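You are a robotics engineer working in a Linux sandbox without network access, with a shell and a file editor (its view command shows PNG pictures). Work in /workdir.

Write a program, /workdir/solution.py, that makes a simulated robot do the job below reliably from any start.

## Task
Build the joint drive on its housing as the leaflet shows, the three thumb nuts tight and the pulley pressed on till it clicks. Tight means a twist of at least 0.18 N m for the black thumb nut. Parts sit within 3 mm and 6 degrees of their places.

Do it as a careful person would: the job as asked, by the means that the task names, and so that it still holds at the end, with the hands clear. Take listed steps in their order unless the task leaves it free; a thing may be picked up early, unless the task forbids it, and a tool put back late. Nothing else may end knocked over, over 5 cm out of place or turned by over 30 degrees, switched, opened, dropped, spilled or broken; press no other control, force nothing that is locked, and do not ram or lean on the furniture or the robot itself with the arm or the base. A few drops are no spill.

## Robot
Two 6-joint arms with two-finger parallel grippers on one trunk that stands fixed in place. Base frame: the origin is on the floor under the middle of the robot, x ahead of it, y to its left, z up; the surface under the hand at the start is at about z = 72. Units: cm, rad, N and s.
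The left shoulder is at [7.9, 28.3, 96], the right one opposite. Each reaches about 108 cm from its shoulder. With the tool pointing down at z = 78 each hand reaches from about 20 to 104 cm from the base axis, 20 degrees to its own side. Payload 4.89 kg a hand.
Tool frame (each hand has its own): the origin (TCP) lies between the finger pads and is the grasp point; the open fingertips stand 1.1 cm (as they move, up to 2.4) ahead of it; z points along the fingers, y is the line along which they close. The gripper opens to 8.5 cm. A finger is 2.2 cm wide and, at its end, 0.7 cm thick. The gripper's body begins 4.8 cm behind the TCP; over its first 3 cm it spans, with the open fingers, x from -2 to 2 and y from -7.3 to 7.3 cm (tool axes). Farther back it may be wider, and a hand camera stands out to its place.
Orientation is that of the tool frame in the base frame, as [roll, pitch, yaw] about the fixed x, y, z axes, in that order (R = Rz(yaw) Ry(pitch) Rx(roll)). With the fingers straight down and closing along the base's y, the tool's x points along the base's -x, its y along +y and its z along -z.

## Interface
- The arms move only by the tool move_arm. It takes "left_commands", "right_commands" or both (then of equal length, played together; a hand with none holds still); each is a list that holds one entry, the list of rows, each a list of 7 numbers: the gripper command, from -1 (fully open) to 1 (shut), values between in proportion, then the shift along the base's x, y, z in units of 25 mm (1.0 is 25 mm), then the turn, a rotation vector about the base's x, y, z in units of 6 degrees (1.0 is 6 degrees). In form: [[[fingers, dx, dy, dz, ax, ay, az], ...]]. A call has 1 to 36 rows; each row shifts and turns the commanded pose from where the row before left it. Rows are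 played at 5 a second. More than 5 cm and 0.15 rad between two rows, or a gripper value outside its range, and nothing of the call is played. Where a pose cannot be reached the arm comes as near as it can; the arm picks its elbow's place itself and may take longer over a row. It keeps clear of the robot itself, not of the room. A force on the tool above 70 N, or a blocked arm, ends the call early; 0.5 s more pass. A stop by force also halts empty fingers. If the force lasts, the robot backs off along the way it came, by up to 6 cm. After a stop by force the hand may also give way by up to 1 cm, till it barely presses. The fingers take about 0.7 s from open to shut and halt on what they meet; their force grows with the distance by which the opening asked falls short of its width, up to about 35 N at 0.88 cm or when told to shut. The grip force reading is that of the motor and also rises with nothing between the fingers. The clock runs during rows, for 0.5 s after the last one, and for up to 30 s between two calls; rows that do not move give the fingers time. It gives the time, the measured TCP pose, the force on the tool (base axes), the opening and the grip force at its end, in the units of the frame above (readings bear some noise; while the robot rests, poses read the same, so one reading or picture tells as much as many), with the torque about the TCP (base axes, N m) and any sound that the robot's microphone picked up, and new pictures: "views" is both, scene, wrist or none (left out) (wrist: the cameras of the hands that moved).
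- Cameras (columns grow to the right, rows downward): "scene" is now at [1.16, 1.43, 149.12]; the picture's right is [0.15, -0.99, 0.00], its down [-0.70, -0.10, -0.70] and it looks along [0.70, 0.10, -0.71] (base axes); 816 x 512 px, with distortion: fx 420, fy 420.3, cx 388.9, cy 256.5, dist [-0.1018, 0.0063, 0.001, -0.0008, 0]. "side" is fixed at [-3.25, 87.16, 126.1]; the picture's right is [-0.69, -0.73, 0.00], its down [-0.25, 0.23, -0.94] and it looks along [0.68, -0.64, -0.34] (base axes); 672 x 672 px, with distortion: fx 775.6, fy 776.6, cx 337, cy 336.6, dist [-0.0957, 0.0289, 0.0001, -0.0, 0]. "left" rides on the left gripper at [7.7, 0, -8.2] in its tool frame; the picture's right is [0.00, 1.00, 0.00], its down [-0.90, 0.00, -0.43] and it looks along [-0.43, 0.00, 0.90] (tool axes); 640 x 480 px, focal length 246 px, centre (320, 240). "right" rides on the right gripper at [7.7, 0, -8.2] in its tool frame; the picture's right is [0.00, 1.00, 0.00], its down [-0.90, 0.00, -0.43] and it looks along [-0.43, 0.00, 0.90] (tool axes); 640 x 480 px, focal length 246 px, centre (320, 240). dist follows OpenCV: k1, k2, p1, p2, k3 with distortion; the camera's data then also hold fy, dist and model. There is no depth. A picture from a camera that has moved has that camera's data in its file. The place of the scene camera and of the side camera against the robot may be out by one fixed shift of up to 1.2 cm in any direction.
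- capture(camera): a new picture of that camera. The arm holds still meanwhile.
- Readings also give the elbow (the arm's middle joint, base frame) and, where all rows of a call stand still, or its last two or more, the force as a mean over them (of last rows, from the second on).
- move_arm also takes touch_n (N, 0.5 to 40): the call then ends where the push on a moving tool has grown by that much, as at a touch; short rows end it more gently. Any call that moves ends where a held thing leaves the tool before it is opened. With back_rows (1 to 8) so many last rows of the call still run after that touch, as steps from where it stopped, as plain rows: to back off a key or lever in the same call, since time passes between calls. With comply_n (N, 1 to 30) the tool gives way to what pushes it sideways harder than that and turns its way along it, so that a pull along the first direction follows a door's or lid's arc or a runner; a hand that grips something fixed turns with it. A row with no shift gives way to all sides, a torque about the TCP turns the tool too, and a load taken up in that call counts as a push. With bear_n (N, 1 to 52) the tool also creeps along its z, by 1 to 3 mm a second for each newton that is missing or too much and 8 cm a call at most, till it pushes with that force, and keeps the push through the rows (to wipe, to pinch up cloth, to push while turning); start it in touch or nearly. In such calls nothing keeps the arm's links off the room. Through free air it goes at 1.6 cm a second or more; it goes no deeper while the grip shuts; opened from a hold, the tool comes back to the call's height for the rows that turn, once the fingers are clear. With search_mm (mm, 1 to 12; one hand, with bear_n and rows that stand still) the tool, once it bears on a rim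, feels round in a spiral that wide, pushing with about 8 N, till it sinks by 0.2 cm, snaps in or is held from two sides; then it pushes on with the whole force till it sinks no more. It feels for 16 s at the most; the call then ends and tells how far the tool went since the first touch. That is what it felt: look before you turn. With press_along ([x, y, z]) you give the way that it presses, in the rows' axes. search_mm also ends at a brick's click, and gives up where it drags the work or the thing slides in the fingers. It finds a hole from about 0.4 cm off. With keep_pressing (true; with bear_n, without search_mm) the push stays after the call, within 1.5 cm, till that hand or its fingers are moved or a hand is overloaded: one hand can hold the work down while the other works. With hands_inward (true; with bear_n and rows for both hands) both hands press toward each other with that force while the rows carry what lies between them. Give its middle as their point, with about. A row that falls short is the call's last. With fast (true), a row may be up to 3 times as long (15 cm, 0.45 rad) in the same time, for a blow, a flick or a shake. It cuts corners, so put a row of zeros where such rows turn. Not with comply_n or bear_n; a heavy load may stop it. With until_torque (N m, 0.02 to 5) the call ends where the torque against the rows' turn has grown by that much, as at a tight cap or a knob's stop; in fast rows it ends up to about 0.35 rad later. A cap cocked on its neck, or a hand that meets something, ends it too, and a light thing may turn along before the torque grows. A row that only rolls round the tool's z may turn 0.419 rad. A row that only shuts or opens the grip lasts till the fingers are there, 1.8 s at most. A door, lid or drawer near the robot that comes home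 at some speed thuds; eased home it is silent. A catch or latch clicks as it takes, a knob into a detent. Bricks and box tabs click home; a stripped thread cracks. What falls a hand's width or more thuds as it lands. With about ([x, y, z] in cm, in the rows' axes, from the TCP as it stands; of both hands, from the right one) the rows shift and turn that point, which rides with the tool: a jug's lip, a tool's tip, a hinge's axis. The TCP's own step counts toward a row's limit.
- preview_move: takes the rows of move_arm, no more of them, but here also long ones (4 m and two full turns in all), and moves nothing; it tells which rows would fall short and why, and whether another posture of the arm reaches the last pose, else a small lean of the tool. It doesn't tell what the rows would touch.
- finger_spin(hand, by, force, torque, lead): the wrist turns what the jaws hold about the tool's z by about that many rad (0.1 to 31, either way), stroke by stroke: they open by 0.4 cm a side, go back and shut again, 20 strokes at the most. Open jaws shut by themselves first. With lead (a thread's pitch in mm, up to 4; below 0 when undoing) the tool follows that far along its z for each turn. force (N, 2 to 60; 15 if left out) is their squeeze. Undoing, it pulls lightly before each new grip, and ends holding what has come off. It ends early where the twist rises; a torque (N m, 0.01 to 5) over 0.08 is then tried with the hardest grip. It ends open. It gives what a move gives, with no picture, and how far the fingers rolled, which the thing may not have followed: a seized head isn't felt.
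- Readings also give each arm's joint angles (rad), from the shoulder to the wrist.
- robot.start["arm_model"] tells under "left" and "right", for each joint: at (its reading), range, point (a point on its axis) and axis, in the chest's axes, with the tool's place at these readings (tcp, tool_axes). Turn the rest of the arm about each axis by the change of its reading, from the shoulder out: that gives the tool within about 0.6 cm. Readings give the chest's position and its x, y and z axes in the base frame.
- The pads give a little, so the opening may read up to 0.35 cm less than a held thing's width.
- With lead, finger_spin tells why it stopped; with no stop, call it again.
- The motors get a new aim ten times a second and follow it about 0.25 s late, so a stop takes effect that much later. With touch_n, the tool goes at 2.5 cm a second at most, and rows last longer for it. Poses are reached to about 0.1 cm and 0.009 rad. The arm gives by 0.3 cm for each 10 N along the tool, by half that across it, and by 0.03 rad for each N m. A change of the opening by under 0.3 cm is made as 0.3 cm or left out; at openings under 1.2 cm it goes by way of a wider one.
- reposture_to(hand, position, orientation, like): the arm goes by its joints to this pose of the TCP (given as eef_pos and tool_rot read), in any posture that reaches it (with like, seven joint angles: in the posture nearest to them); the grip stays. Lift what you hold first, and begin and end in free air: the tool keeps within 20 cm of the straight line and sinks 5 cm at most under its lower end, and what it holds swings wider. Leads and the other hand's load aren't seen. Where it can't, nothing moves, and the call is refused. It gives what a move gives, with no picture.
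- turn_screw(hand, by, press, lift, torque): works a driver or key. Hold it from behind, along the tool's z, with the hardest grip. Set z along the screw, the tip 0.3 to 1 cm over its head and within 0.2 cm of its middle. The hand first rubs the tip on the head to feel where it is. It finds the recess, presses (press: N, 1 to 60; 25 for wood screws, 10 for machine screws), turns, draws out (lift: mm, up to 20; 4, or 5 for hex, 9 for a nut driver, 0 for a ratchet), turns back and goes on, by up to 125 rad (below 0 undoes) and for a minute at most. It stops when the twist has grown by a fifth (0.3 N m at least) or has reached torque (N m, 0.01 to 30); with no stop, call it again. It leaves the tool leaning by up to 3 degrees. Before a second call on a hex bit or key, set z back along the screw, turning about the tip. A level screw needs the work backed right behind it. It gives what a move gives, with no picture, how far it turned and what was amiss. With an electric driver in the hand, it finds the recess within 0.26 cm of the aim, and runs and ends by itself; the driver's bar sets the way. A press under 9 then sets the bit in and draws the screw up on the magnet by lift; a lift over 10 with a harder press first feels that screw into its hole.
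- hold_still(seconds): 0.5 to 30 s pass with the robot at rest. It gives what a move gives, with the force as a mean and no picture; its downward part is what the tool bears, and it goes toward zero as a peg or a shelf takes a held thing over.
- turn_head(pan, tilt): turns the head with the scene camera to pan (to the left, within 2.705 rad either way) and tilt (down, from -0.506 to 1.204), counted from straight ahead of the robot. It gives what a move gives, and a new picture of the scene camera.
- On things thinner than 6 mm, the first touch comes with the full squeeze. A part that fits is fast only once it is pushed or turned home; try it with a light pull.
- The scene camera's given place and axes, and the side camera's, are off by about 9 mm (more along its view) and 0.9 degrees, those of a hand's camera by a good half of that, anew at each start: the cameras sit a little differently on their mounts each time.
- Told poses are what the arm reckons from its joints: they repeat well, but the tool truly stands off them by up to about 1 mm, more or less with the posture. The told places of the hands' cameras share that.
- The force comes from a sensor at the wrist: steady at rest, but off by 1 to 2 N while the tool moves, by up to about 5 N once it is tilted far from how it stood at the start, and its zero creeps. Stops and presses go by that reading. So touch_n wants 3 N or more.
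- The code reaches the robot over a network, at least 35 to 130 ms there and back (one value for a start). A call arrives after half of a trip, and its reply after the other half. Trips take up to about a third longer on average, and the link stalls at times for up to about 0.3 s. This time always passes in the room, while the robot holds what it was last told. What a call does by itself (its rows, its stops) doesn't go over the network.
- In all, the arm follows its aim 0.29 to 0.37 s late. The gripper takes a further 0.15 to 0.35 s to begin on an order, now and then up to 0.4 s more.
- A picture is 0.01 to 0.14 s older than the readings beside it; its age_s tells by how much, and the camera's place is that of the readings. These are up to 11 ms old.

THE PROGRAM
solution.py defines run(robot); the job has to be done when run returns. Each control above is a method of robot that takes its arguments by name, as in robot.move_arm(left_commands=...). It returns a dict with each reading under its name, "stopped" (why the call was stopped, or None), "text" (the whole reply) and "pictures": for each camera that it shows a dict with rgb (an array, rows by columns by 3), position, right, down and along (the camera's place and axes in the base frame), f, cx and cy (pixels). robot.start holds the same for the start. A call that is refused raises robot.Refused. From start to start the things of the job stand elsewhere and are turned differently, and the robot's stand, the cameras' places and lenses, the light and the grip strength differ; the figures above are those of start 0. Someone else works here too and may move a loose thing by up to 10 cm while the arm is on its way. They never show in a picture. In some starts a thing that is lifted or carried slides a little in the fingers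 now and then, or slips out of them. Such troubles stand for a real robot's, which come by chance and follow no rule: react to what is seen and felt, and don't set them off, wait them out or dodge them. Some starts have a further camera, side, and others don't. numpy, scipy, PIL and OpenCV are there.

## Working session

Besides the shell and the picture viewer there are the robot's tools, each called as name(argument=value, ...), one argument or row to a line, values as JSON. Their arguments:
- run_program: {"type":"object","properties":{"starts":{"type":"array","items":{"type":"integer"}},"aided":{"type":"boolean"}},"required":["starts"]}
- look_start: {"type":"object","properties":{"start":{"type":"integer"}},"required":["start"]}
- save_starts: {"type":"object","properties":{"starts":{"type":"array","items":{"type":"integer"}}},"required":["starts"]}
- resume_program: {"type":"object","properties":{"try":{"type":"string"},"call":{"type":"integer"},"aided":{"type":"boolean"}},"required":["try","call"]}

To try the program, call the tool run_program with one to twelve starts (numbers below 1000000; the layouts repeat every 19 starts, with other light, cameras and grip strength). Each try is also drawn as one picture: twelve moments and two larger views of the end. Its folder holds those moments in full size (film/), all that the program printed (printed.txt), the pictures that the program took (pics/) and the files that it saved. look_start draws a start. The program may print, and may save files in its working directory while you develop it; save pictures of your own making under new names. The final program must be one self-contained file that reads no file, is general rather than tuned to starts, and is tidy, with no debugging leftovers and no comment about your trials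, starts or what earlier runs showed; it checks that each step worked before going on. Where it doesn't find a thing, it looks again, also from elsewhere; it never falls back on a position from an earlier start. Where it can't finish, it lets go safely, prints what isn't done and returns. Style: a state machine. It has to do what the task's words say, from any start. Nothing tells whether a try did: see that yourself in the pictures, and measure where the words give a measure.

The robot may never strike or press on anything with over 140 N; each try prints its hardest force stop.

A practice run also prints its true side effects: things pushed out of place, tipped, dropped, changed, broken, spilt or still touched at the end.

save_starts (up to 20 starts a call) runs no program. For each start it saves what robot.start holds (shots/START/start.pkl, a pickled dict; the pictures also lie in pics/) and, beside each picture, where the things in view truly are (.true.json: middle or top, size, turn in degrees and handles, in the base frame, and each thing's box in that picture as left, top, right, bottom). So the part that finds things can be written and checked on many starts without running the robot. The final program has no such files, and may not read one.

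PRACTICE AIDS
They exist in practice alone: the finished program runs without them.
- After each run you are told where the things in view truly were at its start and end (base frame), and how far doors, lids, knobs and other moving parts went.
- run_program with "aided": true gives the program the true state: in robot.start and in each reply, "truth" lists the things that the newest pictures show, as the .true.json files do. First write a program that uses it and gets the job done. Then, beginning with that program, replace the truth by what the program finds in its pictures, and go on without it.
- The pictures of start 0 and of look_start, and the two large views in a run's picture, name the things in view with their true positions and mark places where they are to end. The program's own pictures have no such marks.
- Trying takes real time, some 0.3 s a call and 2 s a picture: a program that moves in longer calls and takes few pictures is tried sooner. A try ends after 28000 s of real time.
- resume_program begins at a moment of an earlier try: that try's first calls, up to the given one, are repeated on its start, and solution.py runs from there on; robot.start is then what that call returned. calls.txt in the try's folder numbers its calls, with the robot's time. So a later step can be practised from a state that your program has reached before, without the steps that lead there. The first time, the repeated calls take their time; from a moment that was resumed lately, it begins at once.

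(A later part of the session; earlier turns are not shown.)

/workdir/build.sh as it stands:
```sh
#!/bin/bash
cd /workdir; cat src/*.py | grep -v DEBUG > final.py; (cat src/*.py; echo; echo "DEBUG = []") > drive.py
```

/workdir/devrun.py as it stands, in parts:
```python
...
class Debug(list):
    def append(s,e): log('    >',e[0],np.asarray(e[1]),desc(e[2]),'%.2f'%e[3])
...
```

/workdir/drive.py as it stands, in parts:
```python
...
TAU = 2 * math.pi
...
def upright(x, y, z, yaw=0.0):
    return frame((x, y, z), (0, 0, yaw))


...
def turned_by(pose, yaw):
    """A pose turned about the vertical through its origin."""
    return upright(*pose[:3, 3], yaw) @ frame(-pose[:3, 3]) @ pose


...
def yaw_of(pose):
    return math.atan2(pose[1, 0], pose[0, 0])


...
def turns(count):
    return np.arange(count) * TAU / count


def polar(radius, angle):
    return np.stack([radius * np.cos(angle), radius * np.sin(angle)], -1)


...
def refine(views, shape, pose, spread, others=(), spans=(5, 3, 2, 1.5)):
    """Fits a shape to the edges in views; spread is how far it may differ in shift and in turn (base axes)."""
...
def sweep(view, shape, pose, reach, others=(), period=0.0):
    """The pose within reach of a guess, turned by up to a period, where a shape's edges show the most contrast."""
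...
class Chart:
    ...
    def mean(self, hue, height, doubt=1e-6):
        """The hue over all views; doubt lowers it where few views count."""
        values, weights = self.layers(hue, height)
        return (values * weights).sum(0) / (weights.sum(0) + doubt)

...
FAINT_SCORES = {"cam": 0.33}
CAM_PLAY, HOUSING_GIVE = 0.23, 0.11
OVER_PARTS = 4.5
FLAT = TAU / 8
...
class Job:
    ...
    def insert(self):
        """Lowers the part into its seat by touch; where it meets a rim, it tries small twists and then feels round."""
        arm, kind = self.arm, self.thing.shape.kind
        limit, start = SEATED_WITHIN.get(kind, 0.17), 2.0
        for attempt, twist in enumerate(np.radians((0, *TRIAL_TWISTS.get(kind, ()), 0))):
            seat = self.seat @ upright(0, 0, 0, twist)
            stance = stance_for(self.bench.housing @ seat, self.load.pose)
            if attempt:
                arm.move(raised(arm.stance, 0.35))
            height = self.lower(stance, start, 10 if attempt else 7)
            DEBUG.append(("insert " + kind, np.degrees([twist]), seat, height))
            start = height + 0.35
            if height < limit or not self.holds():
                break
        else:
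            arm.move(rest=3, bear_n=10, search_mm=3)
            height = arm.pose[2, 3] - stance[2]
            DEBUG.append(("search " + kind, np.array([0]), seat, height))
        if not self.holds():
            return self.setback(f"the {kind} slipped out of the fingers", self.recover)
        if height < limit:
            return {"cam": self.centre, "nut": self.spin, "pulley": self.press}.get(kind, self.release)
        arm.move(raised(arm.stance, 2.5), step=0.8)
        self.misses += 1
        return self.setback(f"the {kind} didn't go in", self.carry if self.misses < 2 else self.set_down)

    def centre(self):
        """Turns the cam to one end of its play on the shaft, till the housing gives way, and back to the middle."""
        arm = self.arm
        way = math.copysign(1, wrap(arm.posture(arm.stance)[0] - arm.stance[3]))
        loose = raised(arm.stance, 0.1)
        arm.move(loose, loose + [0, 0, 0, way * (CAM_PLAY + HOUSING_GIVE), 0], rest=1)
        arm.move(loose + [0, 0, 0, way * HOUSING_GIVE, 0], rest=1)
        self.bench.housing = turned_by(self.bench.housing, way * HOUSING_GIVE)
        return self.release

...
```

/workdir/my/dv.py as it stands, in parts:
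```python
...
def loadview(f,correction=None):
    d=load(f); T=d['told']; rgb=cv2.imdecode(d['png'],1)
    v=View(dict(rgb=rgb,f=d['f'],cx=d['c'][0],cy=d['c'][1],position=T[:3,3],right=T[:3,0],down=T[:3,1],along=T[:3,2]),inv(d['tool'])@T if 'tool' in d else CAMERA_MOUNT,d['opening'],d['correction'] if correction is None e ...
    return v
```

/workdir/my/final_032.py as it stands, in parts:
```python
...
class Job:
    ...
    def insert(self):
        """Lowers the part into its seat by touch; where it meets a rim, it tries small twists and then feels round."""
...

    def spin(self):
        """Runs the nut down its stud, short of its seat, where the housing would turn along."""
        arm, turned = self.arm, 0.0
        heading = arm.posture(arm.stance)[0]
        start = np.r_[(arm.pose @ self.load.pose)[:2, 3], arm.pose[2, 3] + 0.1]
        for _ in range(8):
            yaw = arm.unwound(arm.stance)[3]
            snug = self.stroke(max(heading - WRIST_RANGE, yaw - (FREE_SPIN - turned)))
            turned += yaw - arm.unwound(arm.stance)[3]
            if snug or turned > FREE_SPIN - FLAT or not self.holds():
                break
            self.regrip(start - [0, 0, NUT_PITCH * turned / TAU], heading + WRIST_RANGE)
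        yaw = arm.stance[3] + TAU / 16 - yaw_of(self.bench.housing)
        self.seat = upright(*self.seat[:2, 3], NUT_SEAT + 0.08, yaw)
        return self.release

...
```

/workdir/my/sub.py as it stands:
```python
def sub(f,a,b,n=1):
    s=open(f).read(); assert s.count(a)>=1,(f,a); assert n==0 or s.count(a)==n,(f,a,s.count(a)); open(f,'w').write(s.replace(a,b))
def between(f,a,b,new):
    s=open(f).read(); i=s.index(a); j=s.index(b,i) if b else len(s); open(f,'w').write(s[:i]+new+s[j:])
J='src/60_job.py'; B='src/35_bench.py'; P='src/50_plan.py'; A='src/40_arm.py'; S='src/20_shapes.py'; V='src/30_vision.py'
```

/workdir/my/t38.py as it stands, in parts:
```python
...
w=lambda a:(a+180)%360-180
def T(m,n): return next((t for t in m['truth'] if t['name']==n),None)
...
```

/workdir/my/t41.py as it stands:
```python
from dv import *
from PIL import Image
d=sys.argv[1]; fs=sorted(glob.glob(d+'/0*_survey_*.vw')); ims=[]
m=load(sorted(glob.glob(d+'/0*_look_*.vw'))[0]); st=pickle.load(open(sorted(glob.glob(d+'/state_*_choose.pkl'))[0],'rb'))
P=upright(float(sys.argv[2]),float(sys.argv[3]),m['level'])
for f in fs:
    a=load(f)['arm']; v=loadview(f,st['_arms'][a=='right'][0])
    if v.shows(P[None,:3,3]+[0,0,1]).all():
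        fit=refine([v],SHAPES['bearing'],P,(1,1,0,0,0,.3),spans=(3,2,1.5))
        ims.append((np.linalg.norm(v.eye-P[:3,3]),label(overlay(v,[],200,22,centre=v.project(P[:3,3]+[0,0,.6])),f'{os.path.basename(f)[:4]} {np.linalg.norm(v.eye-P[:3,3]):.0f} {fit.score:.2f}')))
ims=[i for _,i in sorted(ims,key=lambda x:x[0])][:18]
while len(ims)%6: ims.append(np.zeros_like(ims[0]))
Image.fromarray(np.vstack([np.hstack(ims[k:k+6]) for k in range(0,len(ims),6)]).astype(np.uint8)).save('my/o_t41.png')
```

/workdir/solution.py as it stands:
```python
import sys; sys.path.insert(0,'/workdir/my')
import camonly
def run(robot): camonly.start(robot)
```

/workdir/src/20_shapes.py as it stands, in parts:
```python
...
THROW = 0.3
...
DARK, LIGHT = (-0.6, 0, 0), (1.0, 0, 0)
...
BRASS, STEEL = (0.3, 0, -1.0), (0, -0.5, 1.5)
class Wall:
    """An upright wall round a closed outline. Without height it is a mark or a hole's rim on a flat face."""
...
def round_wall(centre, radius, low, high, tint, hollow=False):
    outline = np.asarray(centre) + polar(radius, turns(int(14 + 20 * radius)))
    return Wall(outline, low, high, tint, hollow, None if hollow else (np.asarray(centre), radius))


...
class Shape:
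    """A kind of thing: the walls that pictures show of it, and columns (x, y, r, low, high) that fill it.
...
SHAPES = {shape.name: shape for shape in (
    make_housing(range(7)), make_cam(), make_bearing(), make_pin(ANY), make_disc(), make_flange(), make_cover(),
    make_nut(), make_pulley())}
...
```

run_program(
  starts=[203,209,200,346,341,325,335,390],
  aided=true,
)

```text
start 203: the program ran to its end; ended at 130 s after 66 calls; force stops 0; side effects: none; picture: runs/040_start203/film.png
truly, at the start (base frame, cm): drive housing middle [77.9, 7.6, 76.6], turned -96.0 degrees; brass cam middle [66.6, 23.5, 72.5], turned 148.0 degrees; ball bearing middle [87.4, -5.1, 72.5], turned -83.0 degrees; orange lobed disc middle [77.6, -5.3, 73.1], turned 31.0 degrees; steel pin middle [87.0, 9.1, 73.2], turned 59.0 degrees; steel pin middle [68.4, 18.8, 73.2], turned 9.0 degrees; steel pin middle [62.6, 20.0, 73.2], turned -58.0 degrees; steel pin middle [65.7, 38.8, 73.2], turned -29.0 degrees; steel pin middle [60.5, 8.5, 73.2], turned -19.0 degrees; steel pin middle [64.8, 12.3, 73.2], turned -89.0 degrees; steel pin middle [91.0, 37.9, 73.2], turned 25.0 degrees; blue output flange middle [88.2, -21.2, 74.1], turned -22.0 degrees; white cover middle [87.4, 25.4, 72.9], turned 117.0 degrees; black thumb nut middle [75.8, 18.0, 73.0], turned -72.0 degrees; black thumb nut middle [71.9, -27.9, 73.0], turned 75.0 degrees; black thumb nut middle [65.5, -27.3, 73.0], turned -120.0 degrees
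truly, at the end (base frame, cm): drive housing middle [77.9, 7.5, 76.6], turned -97.0 degrees; brass cam middle [77.1, 7.3, 78.0], turned -103.0 degrees; ball bearing middle [87.4, -5.1, 72.5], turned -83.0 degrees; orange lobed disc middle [77.6, -5.3, 73.1], turned 31.0 degrees; steel pin middle [87.0, 9.1, 73.2], turned 59.0 degrees; steel pin middle [68.4, 18.8, 73.2], turned 9.0 degrees; steel pin middle [62.6, 20.0, 73.2], turned -58.0 degrees; steel pin middle [65.7, 38.8, 73.2], turned -29.0 degrees; steel pin middle [60.5, 8.5, 73.2], turned -19.0 degrees; steel pin middle [64.8, 12.3, 73.2], turned -89.0 degrees; steel pin middle [91.0, 37.9, 73.2], turned 25.0 degrees; blue output flange middle [88.2, -21.2, 74.1], turned -22.0 degrees; white cover middle [87.4, 25.4, 72.9], turned 117.0 degrees; black thumb nut middle [75.8, 18.0, 73.0], turned -72.0 degrees; black thumb nut middle [71.9, -27.9, 73.0], turned 75.0 degrees; black thumb nut middle [65.5, -27.3, 73.0], turned -120.0 degrees
t 129.9 real 151 calls 66 | setback: not found: pin

start 209: the program ran to its end; ended at 106 s after 53 calls; force stops 0; side effects: none; picture: runs/040_start209/film.png
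truly, at the start (base frame, cm): drive housing middle [80.3, 8.4, 76.6], turned 123.0 degrees; brass cam middle [93.2, 16.6, 72.5], turned 74.0 degrees; ball bearing middle [70.6, -30.3, 72.5], turned -66.0 degrees; orange lobed disc middle [80.4, -9.9, 73.1], turned 87.0 degrees; steel pin middle [97.7, 10.6, 73.2], turned 93.0 degrees; steel pin middle [68.6, 18.7, 73.2], turned 86.0 degrees; steel pin middle [63.3, 7.7, 73.2], turned -54.0 degrees; steel pin middle [69.6, 36.2, 73.2], turned 62.0 degrees; steel pin middle [67.8, 40.1, 73.2], turned -109.0 degrees; steel pin middle [89.6, 20.0, 73.2], turned 152.0 degrees; steel pin middle [93.5, 13.3, 73.2], turned 73.0 degrees; blue output flange middle [94.7, -20.3, 74.1], turned 49.0 degrees; white cover middle [92.3, 33.0, 72.9], turned -118.0 degrees; black thumb nut middle [92.0, 6.8, 73.0], turned -7.0 degrees; black thumb nut middle [76.6, -17.1, 73.0], turned 0.0 degrees; black thumb nut middle [71.8, -4.7, 73.0], turned -33.0 degrees
truly, at the end (base frame, cm): drive housing middle [80.4, 8.4, 76.6], turned 124.0 degrees; brass cam middle [80.8, 9.0, 78.0], turned 130.0 degrees; ball bearing middle [70.6, -30.3, 72.5], turned -66.0 degrees; orange lobed disc middle [80.4, -9.9, 73.1], turned 87.0 degrees; steel pin middle [97.7, 10.6, 73.2], turned 93.0 degrees; steel pin middle [68.6, 18.7, 73.2], turned 86.0 degrees; steel pin middle [63.3, 7.7, 73.2], turned -54.0 degrees; steel pin middle [69.6, 36.2, 73.2], turned 62.0 degrees; steel pin middle [67.8, 40.1, 73.2], turned -109.0 degrees; steel pin middle [89.6, 20.0, 73.2], turned 152.0 degrees; steel pin middle [93.5, 13.3, 73.2], turned 73.0 degrees; blue output flange middle [94.7, -20.3, 74.1], turned 49.0 degrees; white cover middle [92.3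, 33.0, 72.9], turned -118.0 degrees; black thumb nut middle [92.0, 6.8, 73.0], turned -7.0 degrees; black thumb nut middle [76.6, -17.1, 73.0], turned 0.0 degrees; black thumb nut middle [71.8, -4.7, 73.0], turned -33.0 degrees
t 106.1 real 117 calls 53 |

start 200: the program ran to its end; ended at 116 s after 54 calls; force stops 0; side effects: none; picture: runs/040_start200/film.png
truly, at the start (base frame, cm): drive housing middle [64.9, -6.1, 76.6], turned 31.0 degrees; brass cam middle [90.6, -22.2, 72.5], turned -102.0 degrees; ball bearing middle [97.1, -46.2, 72.5], turned -49.0 degrees; orange lobed disc middle [98.5, -31.7, 73.1], turned 170.0 degrees; steel pin middle [75.7, 1.0, 73.2], turned 110.0 degrees; steel pin middle [86.2, -5.8, 73.2], turned -63.0 degrees; steel pin middle [95.3, -7.1, 73.2], turned -75.0 degrees; steel pin middle [85.9, 4.4, 73.2], turned 58.0 degrees; steel pin middle [68.8, -16.8, 73.2], turned -27.0 degrees; steel pin middle [77.0, -7.8, 73.2], turned -160.0 degrees; steel pin middle [73.1, 22.5, 73.2], turned -133.0 degrees; blue output flange middle [68.7, -36.4, 74.1], turned -20.0 degrees; white cover middle [88.0, 19.6, 72.9], turned -163.0 degrees; black thumb nut middle [81.7, -23.3, 73.0], turned -112.0 degrees; black thumb nut middle [82.3, -18.4, 73.0], turned 164.0 degrees; black thumb nut middle [91.1, -15.1, 73.0], turned 125.0 degrees
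truly, at the end (base frame, cm): drive housing middle [64.9, -6.0, 76.6], turned 30.0 degrees; brass cam middle [65.6, -6.6, 78.0], turned 24.0 degrees; ball bearing middle [97.1, -46.2, 72.5], turned -49.0 degrees; orange lobed disc middle [98.5, -31.7, 73.1], turned 170.0 degrees; steel pin middle [75.7, 1.0, 73.2], turned 110.0 degrees; steel pin middle [86.2, -5.8, 73.2], turned -63.0 degrees; steel pin middle [95.3, -7.1, 73.2], turned -75.0 degrees; steel pin middle [85.9, 4.4, 73.2], turned 58.0 degrees; steel pin middle [68.8, -16.8, 73.2], turned -27.0 degrees; steel pin middle [77.0, -7.8, 73.2], turned -160.0 degrees; steel pin middle [73.1, 22.5, 73.2], turned -133.0 degrees; blue output flange middle [68.7, -36.4, 74.1], turned -20.0 degrees; white cover middle [88.0, 19.6, 72.9], turned -163.0 degrees; black thumb nut middle [81.7, -23.3, 73.0], turned -112.0 degrees; black thumb nut middle [82.3, -18.4, 73.0], turned 164.0 degrees; black thumb nut middle [91.1, -15.1, 73.0], turned 125.0 degrees
t 115.4 real 133 calls 54 |

start 346: the program ran to its end; ended at 95 s after 49 calls; force stops 0; side effects: none; picture: runs/040_start346/film.png
truly, at the start (base frame, cm): drive housing middle [81.7, 5.5, 76.6], turned -88.0 degrees; brass cam middle [78.5, 15.5, 72.5], turned -52.0 degrees; ball bearing middle [68.5, 23.8, 72.5], turned -5.0 degrees; orange lobed disc middle [94.0, -17.9, 73.1], turned 141.0 degrees; steel pin middle [70.3, 16.1, 73.2], turned 164.0 degrees; steel pin middle [73.9, 16.6, 73.2], turned 64.0 degrees; steel pin middle [96.8, 25.0, 73.2], turned 118.0 degrees; steel pin middle [63.7, 5.9, 73.2], turned -4.0 degrees; steel pin middle [74.1, 19.4, 73.2], turned -71.0 degrees; steel pin middle [65.8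, 31.0, 73.2], turned -33.0 degrees; steel pin middle [66.5, 19.3, 73.2], turned 93.0 degrees; blue output flange middle [77.9, -9.5, 74.1], turned 20.0 degrees; white cover middle [86.3, 45.8, 72.9], turned 2.0 degrees; black thumb nut middle [84.0, 17.9, 73.0], turned -79.0 degrees; black thumb nut middle [97.1, -5.7, 73.0], turned -7.0 degrees; black thumb nut middle [91.5, 21.9, 73.0], turned -146.0 degrees
truly, at the end (base frame, cm): drive housing middle [81.6, 5.6, 76.6], turned -88.0 degrees; brass cam middle [80.9, 5.2, 78.0], turned -84.0 degrees; ball bearing middle [68.5, 23.8, 72.5], turned -5.0 degrees; orange lobed disc middle [94.0, -17.9, 73.1], turned 141.0 degrees; steel pin middle [70.3, 16.1, 73.2], turned 164.0 degrees; steel pin middle [73.9, 16.6, 73.2], turned 64.0 degrees; steel pin middle [96.8, 25.0, 73.2], turned 118.0 degrees; steel pin middle [63.7, 5.9, 73.2], turned -4.0 degrees; steel pin middle [74.1, 19.4, 73.2], turned -71.0 degrees; steel pin middle [65.8, 31.0, 73.2], turned -33.0 degrees; steel pin middle [66.5, 19.3, 73.2], turned 93.0 degrees; blue output flange middle [77.9, -9.5, 74.1], turned 20.0 degrees; white cover middle [86.3, 45.8, 72.9], turned 2.0 degrees; black thumb nut middle [84.0, 17.9, 73.0], turned -79.0 degrees; black thumb nut middle [97.1, -5.7, 73.0], turned -7.0 degrees; black thumb nut middle [91.5, 21.9, 73.0], turned -146.0 degrees
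t 95.0 real 117 calls 49 |

start 341: the program ran to its end; ended at 97 s after 49 calls; force stops 0; side effects: none; picture: runs/040_start341/film.png
truly, at the start (base frame, cm): drive housing middle [79.9, 5.0, 76.6], turned -90.0 degrees; brass cam middle [63.5, 8.8, 72.5], turned 162.0 degrees; ball bearing middle [95.7, -9.3, 72.5], turned 53.0 degrees; orange lobed disc middle [81.3, -9.4, 73.1], turned 40.0 degrees; steel pin middle [77.7, 21.5, 73.2], turned -61.0 degrees; steel pin middle [63.2, 17.1, 73.2], turned -34.0 degrees; steel pin middle [79.7, 13.6, 73.2], turned -104.0 degrees; steel pin middle [70.7, 35.4, 73.2], turned -164.0 degrees; steel pin middle [69.3, 10.9, 73.2], turned -156.0 degrees; steel pin middle [90.2, 2.0, 73.2], turned 87.0 degrees; steel pin middle [62.5, 2.4, 73.2], turned -17.0 degrees; blue output flange middle [85.8, -21.3, 74.1], turned -74.0 degrees; white cover middle [87.8, 27.6, 72.9], turned 44.0 degrees; black thumb nut middle [76.3, -25.5, 73.0], turned -123.0 degrees; black thumb nut middle [60.1, -11.6, 73.0], turned 73.0 degrees; black thumb nut middle [94.8, -25.3, 73.0], turned -96.0 degrees
truly, at the end (base frame, cm): drive housing middle [80.0, 5.0, 76.6], turned -91.0 degrees; brass cam middle [79.2, 4.7, 78.0], turned -96.0 degrees; ball bearing middle [95.7, -9.3, 72.5], turned 53.0 degrees; orange lobed disc middle [81.3, -9.4, 73.1], turned 40.0 degrees; steel pin middle [77.7, 21.5, 73.2], turned -61.0 degrees; steel pin middle [63.2, 17.1, 73.2], turned -34.0 degrees; steel pin middle [79.7, 13.6, 73.2], turned -104.0 degrees; steel pin middle [70.7, 35.4, 73.2], turned -164.0 degrees; steel pin middle [69.3, 10.9, 73.2], turned -156.0 degrees; steel pin middle [90.2, 2.0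, 73.2], turned 87.0 degrees; steel pin middle [62.5, 2.4, 73.2], turned -17.0 degrees; blue output flange middle [85.8, -21.3, 74.1], turned -74.0 degrees; white cover middle [87.8, 27.6, 72.9], turned 44.0 degrees; black thumb nut middle [76.3, -25.5, 73.0], turned -123.0 degrees; black thumb nut middle [60.1, -11.6, 73.0], turned 73.0 degrees; black thumb nut middle [94.8, -25.3, 73.0], turned -96.0 degrees
t 97.1 real 116 calls 49 |

start 325: the program ran to its end; ended at 143 s after 72 calls; force stops 0; side effects: none; picture: runs/040_start325/film.png
truly, at the start (base frame, cm): drive housing middle [74.6, -10.5, 76.6], turned 94.0 degrees; brass cam middle [68.1, -38.0, 72.5], turned -112.0 degrees; ball bearing middle [64.8, 4.4, 72.5], turned -78.0 degrees; orange lobed disc middle [89.6, 3.6, 73.1], turned -44.0 degrees; steel pin middle [76.5, 7.6, 73.2], turned -86.0 degrees; steel pin middle [76.8, 33.1, 73.2], turned 7.0 degrees; steel pin middle [58.3, -3.0, 73.2], turned 135.0 degrees; steel pin middle [82.1, 8.1, 73.2], turned -136.0 degrees; steel pin middle [71.6, 30.3, 73.2], turned -126.0 degrees; steel pin middle [74.8, 11.1, 73.2], turned 127.0 degrees; steel pin middle [79.9, 3.9, 73.2], turned -27.0 degrees; blue output flange middle [90.1, -30.4, 74.1], turned 60.0 degrees; white cover middle [84.6, 24.9, 72.9], turned 85.0 degrees; black thumb nut middle [69.9, -21.6, 73.0], turned 142.0 degrees; black thumb nut middle [84.6, -21.4, 73.0], turned 118.0 degrees; black thumb nut middle [59.4, -20.4, 73.0], turned -24.0 degrees
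truly, at the end (base frame, cm): drive housing middle [74.7, -10.6, 76.6], turned 95.0 degrees; brass cam middle [75.4, -10.2, 78.0], turned 98.0 degrees; ball bearing middle [64.8, 4.4, 72.5], turned -78.0 degrees; orange lobed disc middle [89.6, 3.6, 73.1], turned -44.0 degrees; steel pin middle [76.5, 7.6, 73.2], turned -86.0 degrees; steel pin middle [76.8, 33.1, 73.2], turned 7.0 degrees; steel pin middle [58.3, -3.0, 73.2], turned 135.0 degrees; steel pin middle [82.1, 8.1, 73.2], turned -136.0 degrees; steel pin middle [71.6, 30.3, 73.2], turned -126.0 degrees; steel pin middle [74.8, 11.1, 73.2], turned 127.0 degrees; steel pin middle [79.9, 3.9, 73.2], turned -27.0 degrees; blue output flange middle [90.1, -30.4, 74.1], turned 60.0 degrees; white cover middle [84.6, 24.9, 72.9], turned 85.0 degrees; black thumb nut middle [69.9, -21.6, 73.0], turned 142.0 degrees; black thumb nut middle [84.6, -21.4, 73.0], turned 118.0 degrees; black thumb nut middle [59.4, -20.4, 73.0], turned -24.0 degrees
t 142.9 real 161 calls 72 | setback: the cam didn't go in | setback: the cam has slid in the fingers

start 335: the program ran to its end; ended at 104 s after 49 calls; force stops 0; side effects: none; picture: runs/040_start335/film.png
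truly, at the start (base frame, cm): drive housing middle [82.3, 5.3, 76.6], turned -167.0 degrees; brass cam middle [66.6, 4.1, 72.5], turned 13.0 degrees; ball bearing middle [67.1, -14.3, 72.5], turned 24.0 degrees; orange lobed disc middle [91.9, -19.0, 73.1], turned -159.0 degrees; steel pin middle [70.7, 36.4, 73.2], turned 49.0 degrees; steel pin middle [61.3, 18.4, 73.2], turned -93.0 degrees; steel pin middle [80.6, 16.0, 73.2], turned -23.0 degrees; steel pin middle [81.7, -9.5, 73.2], turned -4.0 degrees; steel pin middle [64.0, 21.9, 73.2], turned -128.0 degrees; steel pin middle [72.7, 15.1, 73.2], turned -76.0 degrees; steel pin middle [71.0, 5.0, 73.2], turned -170.0 degrees; blue output flange middle [81.8, -18.7, 74.1], turned -169.0 degrees; white cover middle [85.7, 31.4, 72.9], turned -109.0 degrees; black thumb nut middle [64.6, -6.0, 73.0], turned -17.0 degrees; black thumb nut middle [90.2, -10.8, 73.0], turned 124.0 degrees; black thumb nut middle [59.4, -11.5, 73.0], turned -110.0 degrees
truly, at the end (base frame, cm): drive housing middle [82.3, 5.3, 76.6], turned -167.0 degrees; brass cam middle [81.8, 6.0, 78.0], turned -173.0 degrees; ball bearing middle [67.1, -14.3, 72.5], turned 24.0 degrees; orange lobed disc middle [91.9, -19.0, 73.1], turned -159.0 degrees; steel pin middle [70.7, 36.4, 73.2], turned 49.0 degrees; steel pin middle [61.3, 18.4, 73.2], turned -93.0 degrees; steel pin middle [80.6, 16.0, 73.2], turned -23.0 degrees; steel pin middle [81.7, -9.5, 73.2], turned -4.0 degrees; steel pin middle [64.0, 21.9, 73.2], turned -128.0 degrees; steel pin middle [72.7, 15.1, 73.2], turned -76.0 degrees; steel pin middle [71.0, 5.0, 73.2], turned -170.0 degrees; blue output flange middle [81.8, -18.7, 74.1], turned -169.0 degrees;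 white cover middle [85.7, 31.4, 72.9], turned -109.0 degrees; black thumb nut middle [64.6, -6.0, 73.0], turned -17.0 degrees; black thumb nut middle [90.2, -10.8, 73.0], turned 124.0 degrees; black thumb nut middle [59.4, -11.5, 73.0], turned -110.0 degrees
t 103.5 real 114 calls 49 |

start 390: the program ran to its end; ended at 160 s after 84 calls; force stops 0; side effects: none; picture: runs/040_start390/film.png
truly, at the start (base frame, cm): drive housing middle [64.9, -6.1, 76.6], turned 31.0 degrees; brass cam middle [90.6, -22.2, 72.5], turned -102.0 degrees; ball bearing middle [97.1, -46.2, 72.5], turned -49.0 degrees; orange lobed disc middle [98.5, -31.7, 73.1], turned 170.0 degrees; steel pin middle [75.7, 1.0, 73.2], turned 110.0 degrees; steel pin middle [86.2, -5.8, 73.2], turned -63.0 degrees; steel pin middle [95.3, -7.1, 73.2], turned -75.0 degrees; steel pin middle [85.9, 4.4, 73.2], turned 58.0 degrees; steel pin middle [68.8, -16.8, 73.2], turned -27.0 degrees; steel pin middle [77.0, -7.8, 73.2], turned -160.0 degrees; steel pin middle [73.1, 22.5, 73.2], turned -133.0 degrees; blue output flange middle [68.7, -36.4, 74.1], turned -20.0 degrees; white cover middle [88.0, 19.6, 72.9], turned -163.0 degrees; black thumb nut middle [81.7, -23.3, 73.0], turned -112.0 degrees; black thumb nut middle [82.3, -18.4, 73.0], turned 164.0 degrees; black thumb nut middle [91.1, -15.1, 73.0], turned 125.0 degrees
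truly, at the end (base frame, cm): drive housing middle [64.9, -6.1, 76.6], turned 30.0 degrees; brass cam middle [65.5, -6.6, 78.0], turned 25.0 degrees; ball bearing middle [97.1, -46.2, 72.5], turned -49.0 degrees; orange lobed disc middle [98.5, -31.7, 73.1], turned 170.0 degrees; steel pin middle [75.7, 1.0, 73.2], turned 110.0 degrees; steel pin middle [86.2, -5.8, 73.2], turned -63.0 degrees; steel pin middle [95.3, -7.1, 73.2], turned -75.0 degrees; steel pin middle [85.9, 4.4, 73.2], turned 58.0 degrees; steel pin middle [68.8, -16.8, 73.2], turned -27.0 degrees; steel pin middle [77.0, -7.8, 73.2], turned -160.0 degrees; steel pin middle [73.1, 22.5, 73.2], turned -133.0 degrees; blue output flange middle [68.7, -36.4, 74.1], turned -20.0 degrees; white cover middle [88.0, 19.6, 72.9], turned -163.0 degrees; black thumb nut middle [81.7, -23.3, 73.0], turned -112.0 degrees; black thumb nut middle [82.3, -18.4, 73.0], turned 164.0 degrees; black thumb nut middle [91.1, -15.1, 73.0], turned 125.0 degrees
t 159.8 real 171 calls 84 | setback: not found: bearing | setback: not found: bearing
```

```bash
cd /workdir; cp my/final_032.py solution.py; python3 - <<'EOF'
import sys; sys.path.insert(0,'my')
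from sub import *
between(J,'    def centre(self):','    def spin(self):','')
sub(J,'"cam": self.centre, ','')
sub(J,'CAM_PLAY, HOUSING_GIVE = 0.23, 0.11\n','')
EOF
./build.sh; grep -E "> (bearing|cam) |PRINT" runs/040_start390/log.txt; sed -n '/== recognise/,/== choose/p' runs/040_start203/log.txt | grep -E "pin|PRINT|bearing" | grep -v vw | cut -c1-90; sed -n '/== align/,/== set_down/p' runs/040_start325/log.txt | cut -c1-260 | head -32; python3 my/t41.py runs/040_start390 96.8 -46.1
```

```text
    > cam [ 90.6 -22.2] 90.78 -22.17 72.06 y21.9 0.39
    > bearing [ 97. -46.] 96.96 -46.08 72.06 y0.0 0.05
PRINT setback: not found: bearing
    > cam [ 90.4 -22.2] 90.71 -22.06 72.06 y78.1 0.47
    > bearing [ 97.  -45.8] 97.21 -45.50 72.06 y0.0 0.07
PRINT setback: not found: bearing
    > cam [ 90.6 -22.2] 90.62 -22.14 72.06 y97.2 0.49
    > bearing [ 97.  -45.8] 96.88 -45.60 72.06 y0.0 0.08
PRINT cam mounted
    > bearing [87.4 -5.4] 87.41 -5.28 72.09 y0.0 0.49
    > pin [90.8 37.8] 91.03 37.87 72.09 y0.0 0.90
    > pin [62.6 20. ] 62.57 20.01 72.09 y0.0 0.70
    > pin [60.6  8.6] 60.48 8.53 72.09 y0.0 0.78
    > pin [64.8 12.2] 64.75 12.21 72.09 y0.0 0.84
    > pin [68.4 18.8] 68.47 18.87 72.09 y0.0 0.87
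    > pin [65.4 38.6] 65.97 38.11 72.09 y0.0 0.44
    > lying pin [65.4 38.6] 66.84 39.11 72.09 y-9.3 -0.24
    > pin [87.  9.] 87.00 8.99 72.09 y0.0 0.85
PRINT setback: not found: pin
    > bearing [87.4 -5.4] 87.42 -5.29 72.09 y0.0 0.41
    > pin [66.  38.8] 65.77 38.88 72.09 y0.0 0.88
    > pin [68.4 18.8] 68.45 18.85 72.09 y0.0 0.92
    > pin [60.4  8.6] 60.54 8.48 72.09 y0.0 0.72
    > pin [64.8 12.4] 64.75 12.32 72.09 y0.0 0.81
    > pin [90.8 37.8] 91.04 37.88 72.09 y0.0 0.96
    > pin [62.6 20. ] 62.67 19.99 72.09 y0.0 0.73
    > pin [87.  9.] 86.93 9.02 72.09 y0.0 0.84
== align (after call 42) real 94 at 21:33 cam
    0043_align_cam.vw tool-eef [ 0.07  0.03 -0.  ] aim-eef [-0.01 -0.04  0.04]
    > held cam [0.01 0.   2.56] -0.01 -0.05 2.56 y-169.6 0.33
    > housing 0 75.34 -10.53 72.10 y94.2 0.86
== insert (after call 43) real 96 at 21:33 cam
  #44 t92.1 r n3  [75.29, -10.24, 82.14] yaw 99.3 F [-0.1, -0.3, -0.4] T 0.02 w 1.96 
  #45 t93.7 r n13 {'touch_n': 7} [75.28, -10.21, 81.84] yaw 99.2 F [-0.2, 0.0, 1.2] T 0.02 w 1.96 stopped in row 5 (right hand): TOUCH
    > insert cam [0.] 0.30 0.00 5.50 y0.0 1.69
  #46 t94.6 r n1  [75.29, -10.23, 82.15] yaw 99.2 F [0.1, 0.0, -0.4] T 0.01 w 1.96 
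  #47 t95.7 r n2  [75.29, -10.23, 82.14] yaw 99.2 F [0.2, -0.1, -0.4] T 0.01 w 1.96 
  #48 t97.5 r n13 {'touch_n': 10} [75.29, -10.22, 81.84] yaw 99.3 F [-0.1, 0.2, 1.3] T 0.02 w 1.96 stopped in row 6 (right hand): TOUCH
    > insert cam [0.] 0.30 0.00 5.50 y0.0 1.69
  #49 t106.5 r n3 {'bear_n': 10, 'search_mm': 3} [75.23, -10.71, 81.14] yaw 99.2 F [0.9, 0.5, 1.1] T 0.04 w 1.92 the right tool went since the first touch: [-0.07, -0.51, -0.69] | stopped in row 3 (right hand): it sank and bears again, or is held from two side
    > search cam [0] 0.30 0.00 5.50 y0.0 0.99
  #50 t108.0 r n4  [75.21, -10.73, 83.58] yaw 99.2 F [0.0, -0.1, -0.5] T 0.01 w 1.92 
PRINT setback: the cam didn't go in
== carry (after call 50) real 119 at 21:34 cam
  #51 t109.6 r n4  [75.31, -10.22, 84.73] yaw 99.2 F [-0.2, -0.5, -0.3] T 0.0 w 1.92 
== align (after call 51) real 121 at 21:34 cam
    0052_align_cam.vw tool-eef [ 0.01 -0.02  0.  ] aim-eef [-0.02 -0.01  0.02]
    > held cam [-0.   -0.03  2.56] -0.01 -0.04 2.56 y-165.9 0.32
PRINT setback: the cam has slid in the fingers
== set_down (after call 52) real 122 at 21:34 cam
== align (after call 64) real 146 at 21:34 cam
    0065_align_cam.vw tool-eef [-0.    0.05 -0.04] aim-eef [ 0.08  0.04 -0.  ]
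    > held cam [-0.04 -0.03  2.61] -0.01 -0.06 2.61 y-2.2 0.72
    > housing 0 75.38 -10.49 72.15 y94.1 0.83
== insert (after call 65) real 147 at 21:34 cam
  #66 t133.3 r n3  [75.34, -10.2, 82.26] yaw -87.0 F [0.1, 0.4, -0.5] T 0.03 w 1.96 
  #67 t136.8 r n13 {'touch_n': 7} [75.35, -10.21, 80.2] yaw -87.0 F [0.1, -0.3, 0.3] T 0.03 w 1.96 stopped in row 13 (right hand): TOUCH
    > insert cam [0.] 0.30 0.00 5.50 y0.0 -0.06
== centre (after call 67) real 152 at 21:34 cam
```

View /workdir/my/o_t41.png

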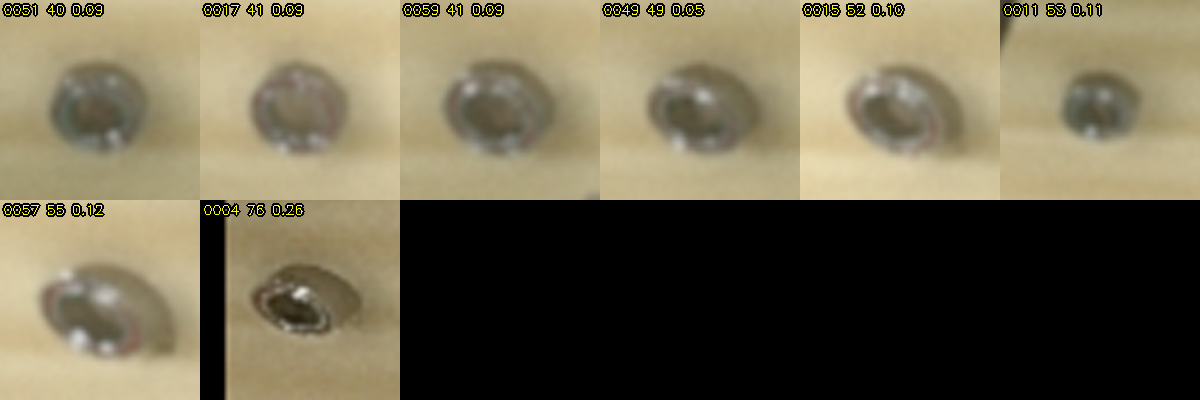

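```bash
cd /workdir; cat > my/t46.py <<'EOF'
from dv import *
from PIL import Image
import multiprocessing as mp
from t38 import T,w
def old():
    keyhole = polar(0.41, turns(28)); keyhole[:, 0] = np.minimum(keyhole[:, 0], 0.29) - THROW
    return Shape("cam", [round_wall((0, 0), 0.96, 0.08, 0.95, BRASS), Wall(keyhole, 0.95, 0.95, LIGHT, hollow=True)], [(0, 0, 0.96, 0, 0.95)])
V=[old(),SHAPES['cam']]
def one(f):
    v=loadview(f); m=v.meta
    if not m['truth'] or not T(m,'brass cam'): return
    c=[p for n,p in m['loose'] if n=='cam']; t=T(m,'brass cam')
    if not c or np.linalg.norm(c[0][:2,3]-t['centre'][:2])>.8 or t['tilt']>3: return
    out=[]; rng=np.random.default_rng(0)
    for S in V:
        for k in range(3):
            P=upright(*c[0][:2,3],m['level'],yaw_of(c[0])+k*.9)
            p=sweep(v,S,P,.74,(),TAU); a=refine([v],S,p,(1,1,0,0,0,.3),spans=(3,2,1.5))
            b=max([a]+[refine([v],S,turned_by(a.pose,y),(1,1,0,0,0,.3),spans=(3,2,1.5)) for y in turns(12)],key=lambda f:f.score)
            out.append([w(math.degrees(yaw_of(a.pose))-t['yaw']),a.score,w(math.degrees(yaw_of(b.pose))-t['yaw']),b.score])
    return f,np.array(out)
if __name__=='__main__':
    with mp.Pool(2) as p: R=[r for r in p.map(one,sorted(glob.glob('runs/02[2-9]_*/0*_look_cam.vw')+glob.glob('runs/0[34]*_*/0*_look_cam.vw'))) if r]
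    A=np.array([r[1] for r in R]); print(len(R))
    for n,s in(('old',slice(0,3)),('dense',slice(3,6))):
        X=A[:,s].reshape(-1,4)
        for c in(0,2): ok=abs(X[:,c])<12; print(n,c,'wrong',(~ok).sum(),'scores of wrong',X[~ok,c+1].round(2),'rms',np.sqrt((X[ok,c]**2).mean()).round(2),'least',np.sort(X[ok,c+1])[:6].round(2))
    print([r[0] for r in R if (abs(r[1][:,0])>12).any()])
EOF
time python3 my/t46.py; grep -E "top cam|held cam" runs/040_start325/log.txt; sed -n 150,222p src/20_shapes.py
```

```text
116
old 0 wrong 1 scores of wrong [0.51] rms 2.77 least [0.54 0.54 0.56 0.56 0.56 0.6 ]
old 2 wrong 5 scores of wrong [0.65 0.69 0.63 0.73 0.77] rms 3.55 least [0.62 0.62 0.62 0.62 0.64 0.64]
dense 0 wrong 11 scores of wrong [0.68 0.68 0.59 0.58 0.59 0.56 0.59 0.59 0.51 0.47 0.39] rms 2.52 least [0.54 0.54 0.54 0.55 0.57 0.58]
dense 2 wrong 9 scores of wrong [0.6  0.6  0.61 0.65 0.61 0.61 0.83 0.83 0.83] rms 3.2 least [0.55 0.55 0.55 0.56 0.57 0.57]
['runs/023_start20/0071_look_cam.vw', 'runs/030_start1/0037_look_cam.vw', 'runs/031_start1/0037_look_cam.vw', 'runs/040_start325/0037_look_cam.vw']
    > top cam [ 68.2  -38.01] 68.14 -38.01 72.09 y74.5 0.51
    > held cam [0.01 0.   2.56] -0.02 -0.07 2.56 y-172.5 0.35
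    > held cam [0.01 0.   2.56] -0.01 -0.05 2.56 y-169.6 0.33
    > held cam [-0.   -0.03  2.56] -0.01 -0.04 2.56 y-165.9 0.32
    > top cam [ 62.  -25.5] 62.09 -25.49 72.09 y179.4 0.70
    > held cam [0.03 0.   2.61] -0.04 -0.03 2.61 y-0.3 0.79
    > held cam [-0.04 -0.03  2.61] -0.01 -0.06 2.61 y-2.2 0.72
def make_pin(tint):
    return Shape("pin", [round_wall((0, 0), 0.39, 2.4, 2.4, tint)], [(0, 0, 0.5, 0, 2.2), (0, 0, 0.39, 2.2, 2.4)], 0)


def make_lying_pin(pin, tint, half_width):
    """The pin's flanks mirror what it lies on, so what shows of it is a band along its top."""
    corners = np.array([(1, -1), (1, 1), (-1, 1), (-1, -1)]) * (1.1, half_width)
    band = np.concatenate([np.linspace(a, b, count, endpoint=False)
                           for a, b, count in zip(corners, np.roll(corners, -1, 0), (4, 12, 4, 12))])
    return Shape("lying pin", [Wall(band, 0.7, 0.7, tint)], [(x, 0, 0.5, 0, 0.7) for x in (-0.7, 0, 0.7)],
                 TAU / 2, pin, frame((-1.2, 0, 0.5), (0, TAU / 4, 0)))


def make_disc():
    angles = turns(120)
    outline = polar(3.48 - 0.29 * np.cos(6 * angles) - 0.035 * np.cos(12 * angles), angles)
    columns = [(0, 0, 3.1, 0, 1.0)] + [(*lobe, 1.1, 0, 1.0) for lobe in polar(2.6, PEG_ANGLES)]
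    columns += [(*peg, 0.4, 1.0, 2.2) for peg in polar(PEG_RING, PEG_ANGLES)]
    return Shape("disc", [Wall(outline, 0, 1.0, ORANGE), rim((0, 0), 1.62, 1.0, ANY)], columns, TAU / 6)


def make_flange():
    walls = [round_wall((0, 0), 3.4, 0, 0.7, BLUE)]
    walls += [rim(hole, 0.73, 0.7, BLUE) for hole in polar(PEG_RING, PEG_ANGLES)]
    return Shape("flange", walls, [(0, 0, 3.4, 0, 0.7), (0, 0, 1.2, 0.7, 3.0), (0, 0, 0.6, 3.0, 4.2)], TAU / 6)


def make_cover(foot=0.0):
    flank = np.linspace((2.12, -1.1), (POST_RING, -0.89), 16, endpoint=False)
    end = (POST_RING, 0) + polar(0.89, np.linspace(-TAU / 4, TAU / 4, 13))
    arm = np.r_[flank, end, flank[::-1] * (1, -1), polar(2.39, np.radians(np.linspace(36, 84, 9)))]
    outline = np.concatenate([arm @ upright(0, 0, 0, angle)[:2, :2].T for angle in POST_ANGLES])
    face, boss = foot + 0.6, foot + 1.76
    walls = [Wall(outline, foot, face, ANY), rim((0, 0), 1.23, boss, ANY)]
    walls += [rim(hole, 0.34, face, LIGHT) for hole in polar(POST_RING, POST_ANGLES)]
    columns = [(0, 0, 2.35, foot, face), (0, 0, 1.9, face, boss)]
    columns += [(*polar(out, angle), 0.87, foot, face)
                for angle in POST_ANGLES for out in np.linspace(2.7, POST_RING, 5)]
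    return Shape("cover", walls, columns, TAU / 3)


def make_nut():
    angles = turns(64)
    walls = [Wall(polar(1.21 + 0.073 * np.cos(8 * angles), angles), 0.95, 2.0, DARK), rim((0, 0), 0.34, 2.0, LIGHT)]
    return Shape("nut", walls, [(0, 0, 1.19, 0.95, 2.0), (0, 0, 0.7, 0, 0.95)], TAU / 8)


def make_toppled_nuts(nut):
    angles = turns(64)
    knob = Wall(polar(1.21 - 0.073 * np.cos(8 * angles), angles), 0.95, 2.0, DARK, axis=(np.zeros(2), 1.22))
    neck = [round_wall((0, 0), 0.72, 0.05, 0.95, BRASS), round_wall((0, 0), 0.7, 0, 0, BRASS)]
    part = Shape("nut", [knob, *neck], nut.columns)
    lying = Toppled("lying nut", part, TAU / 4, 1.45, nut)
    leaning = Toppled("leaning nut", part, 1.07, 1.45, nut)
    return lying, leaning, Toppled("upturned nut", part, TAU / 2, 0, lying, TAU / 8)


def make_pulley():
    walls = [round_wall((0, 0), 1.79, 0.07, 1.59, RED), rim((0, 0), 0.62, 1.59, RED)]
    return Shape("pulley", walls, [(0, 0, 1.79, 0, 1.59)], 0)


SHAPES = {shape.name: shape for shape in (
    make_housing(range(7)), make_cam(), make_bearing(), make_pin(ANY), make_disc(), make_flange(), make_cover(),
    make_nut(), make_pulley())}
SHAPES.update({shape.name: shape for shape in (
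    make_lying_pin(SHAPES["pin"], STEEL, 0.28), *make_toppled_nuts(SHAPES["nut"]))})
PINS_ON_PLATE = make_pin(LIGHT), make_lying_pin(SHAPES["pin"], LIGHT, 0.38)


def shapes_of(kind):
    return [shape for shape in SHAPES.values() if shape.kind == kind]
real	0m43.179s
user	1m21.380s
sys	0m0.359s
```

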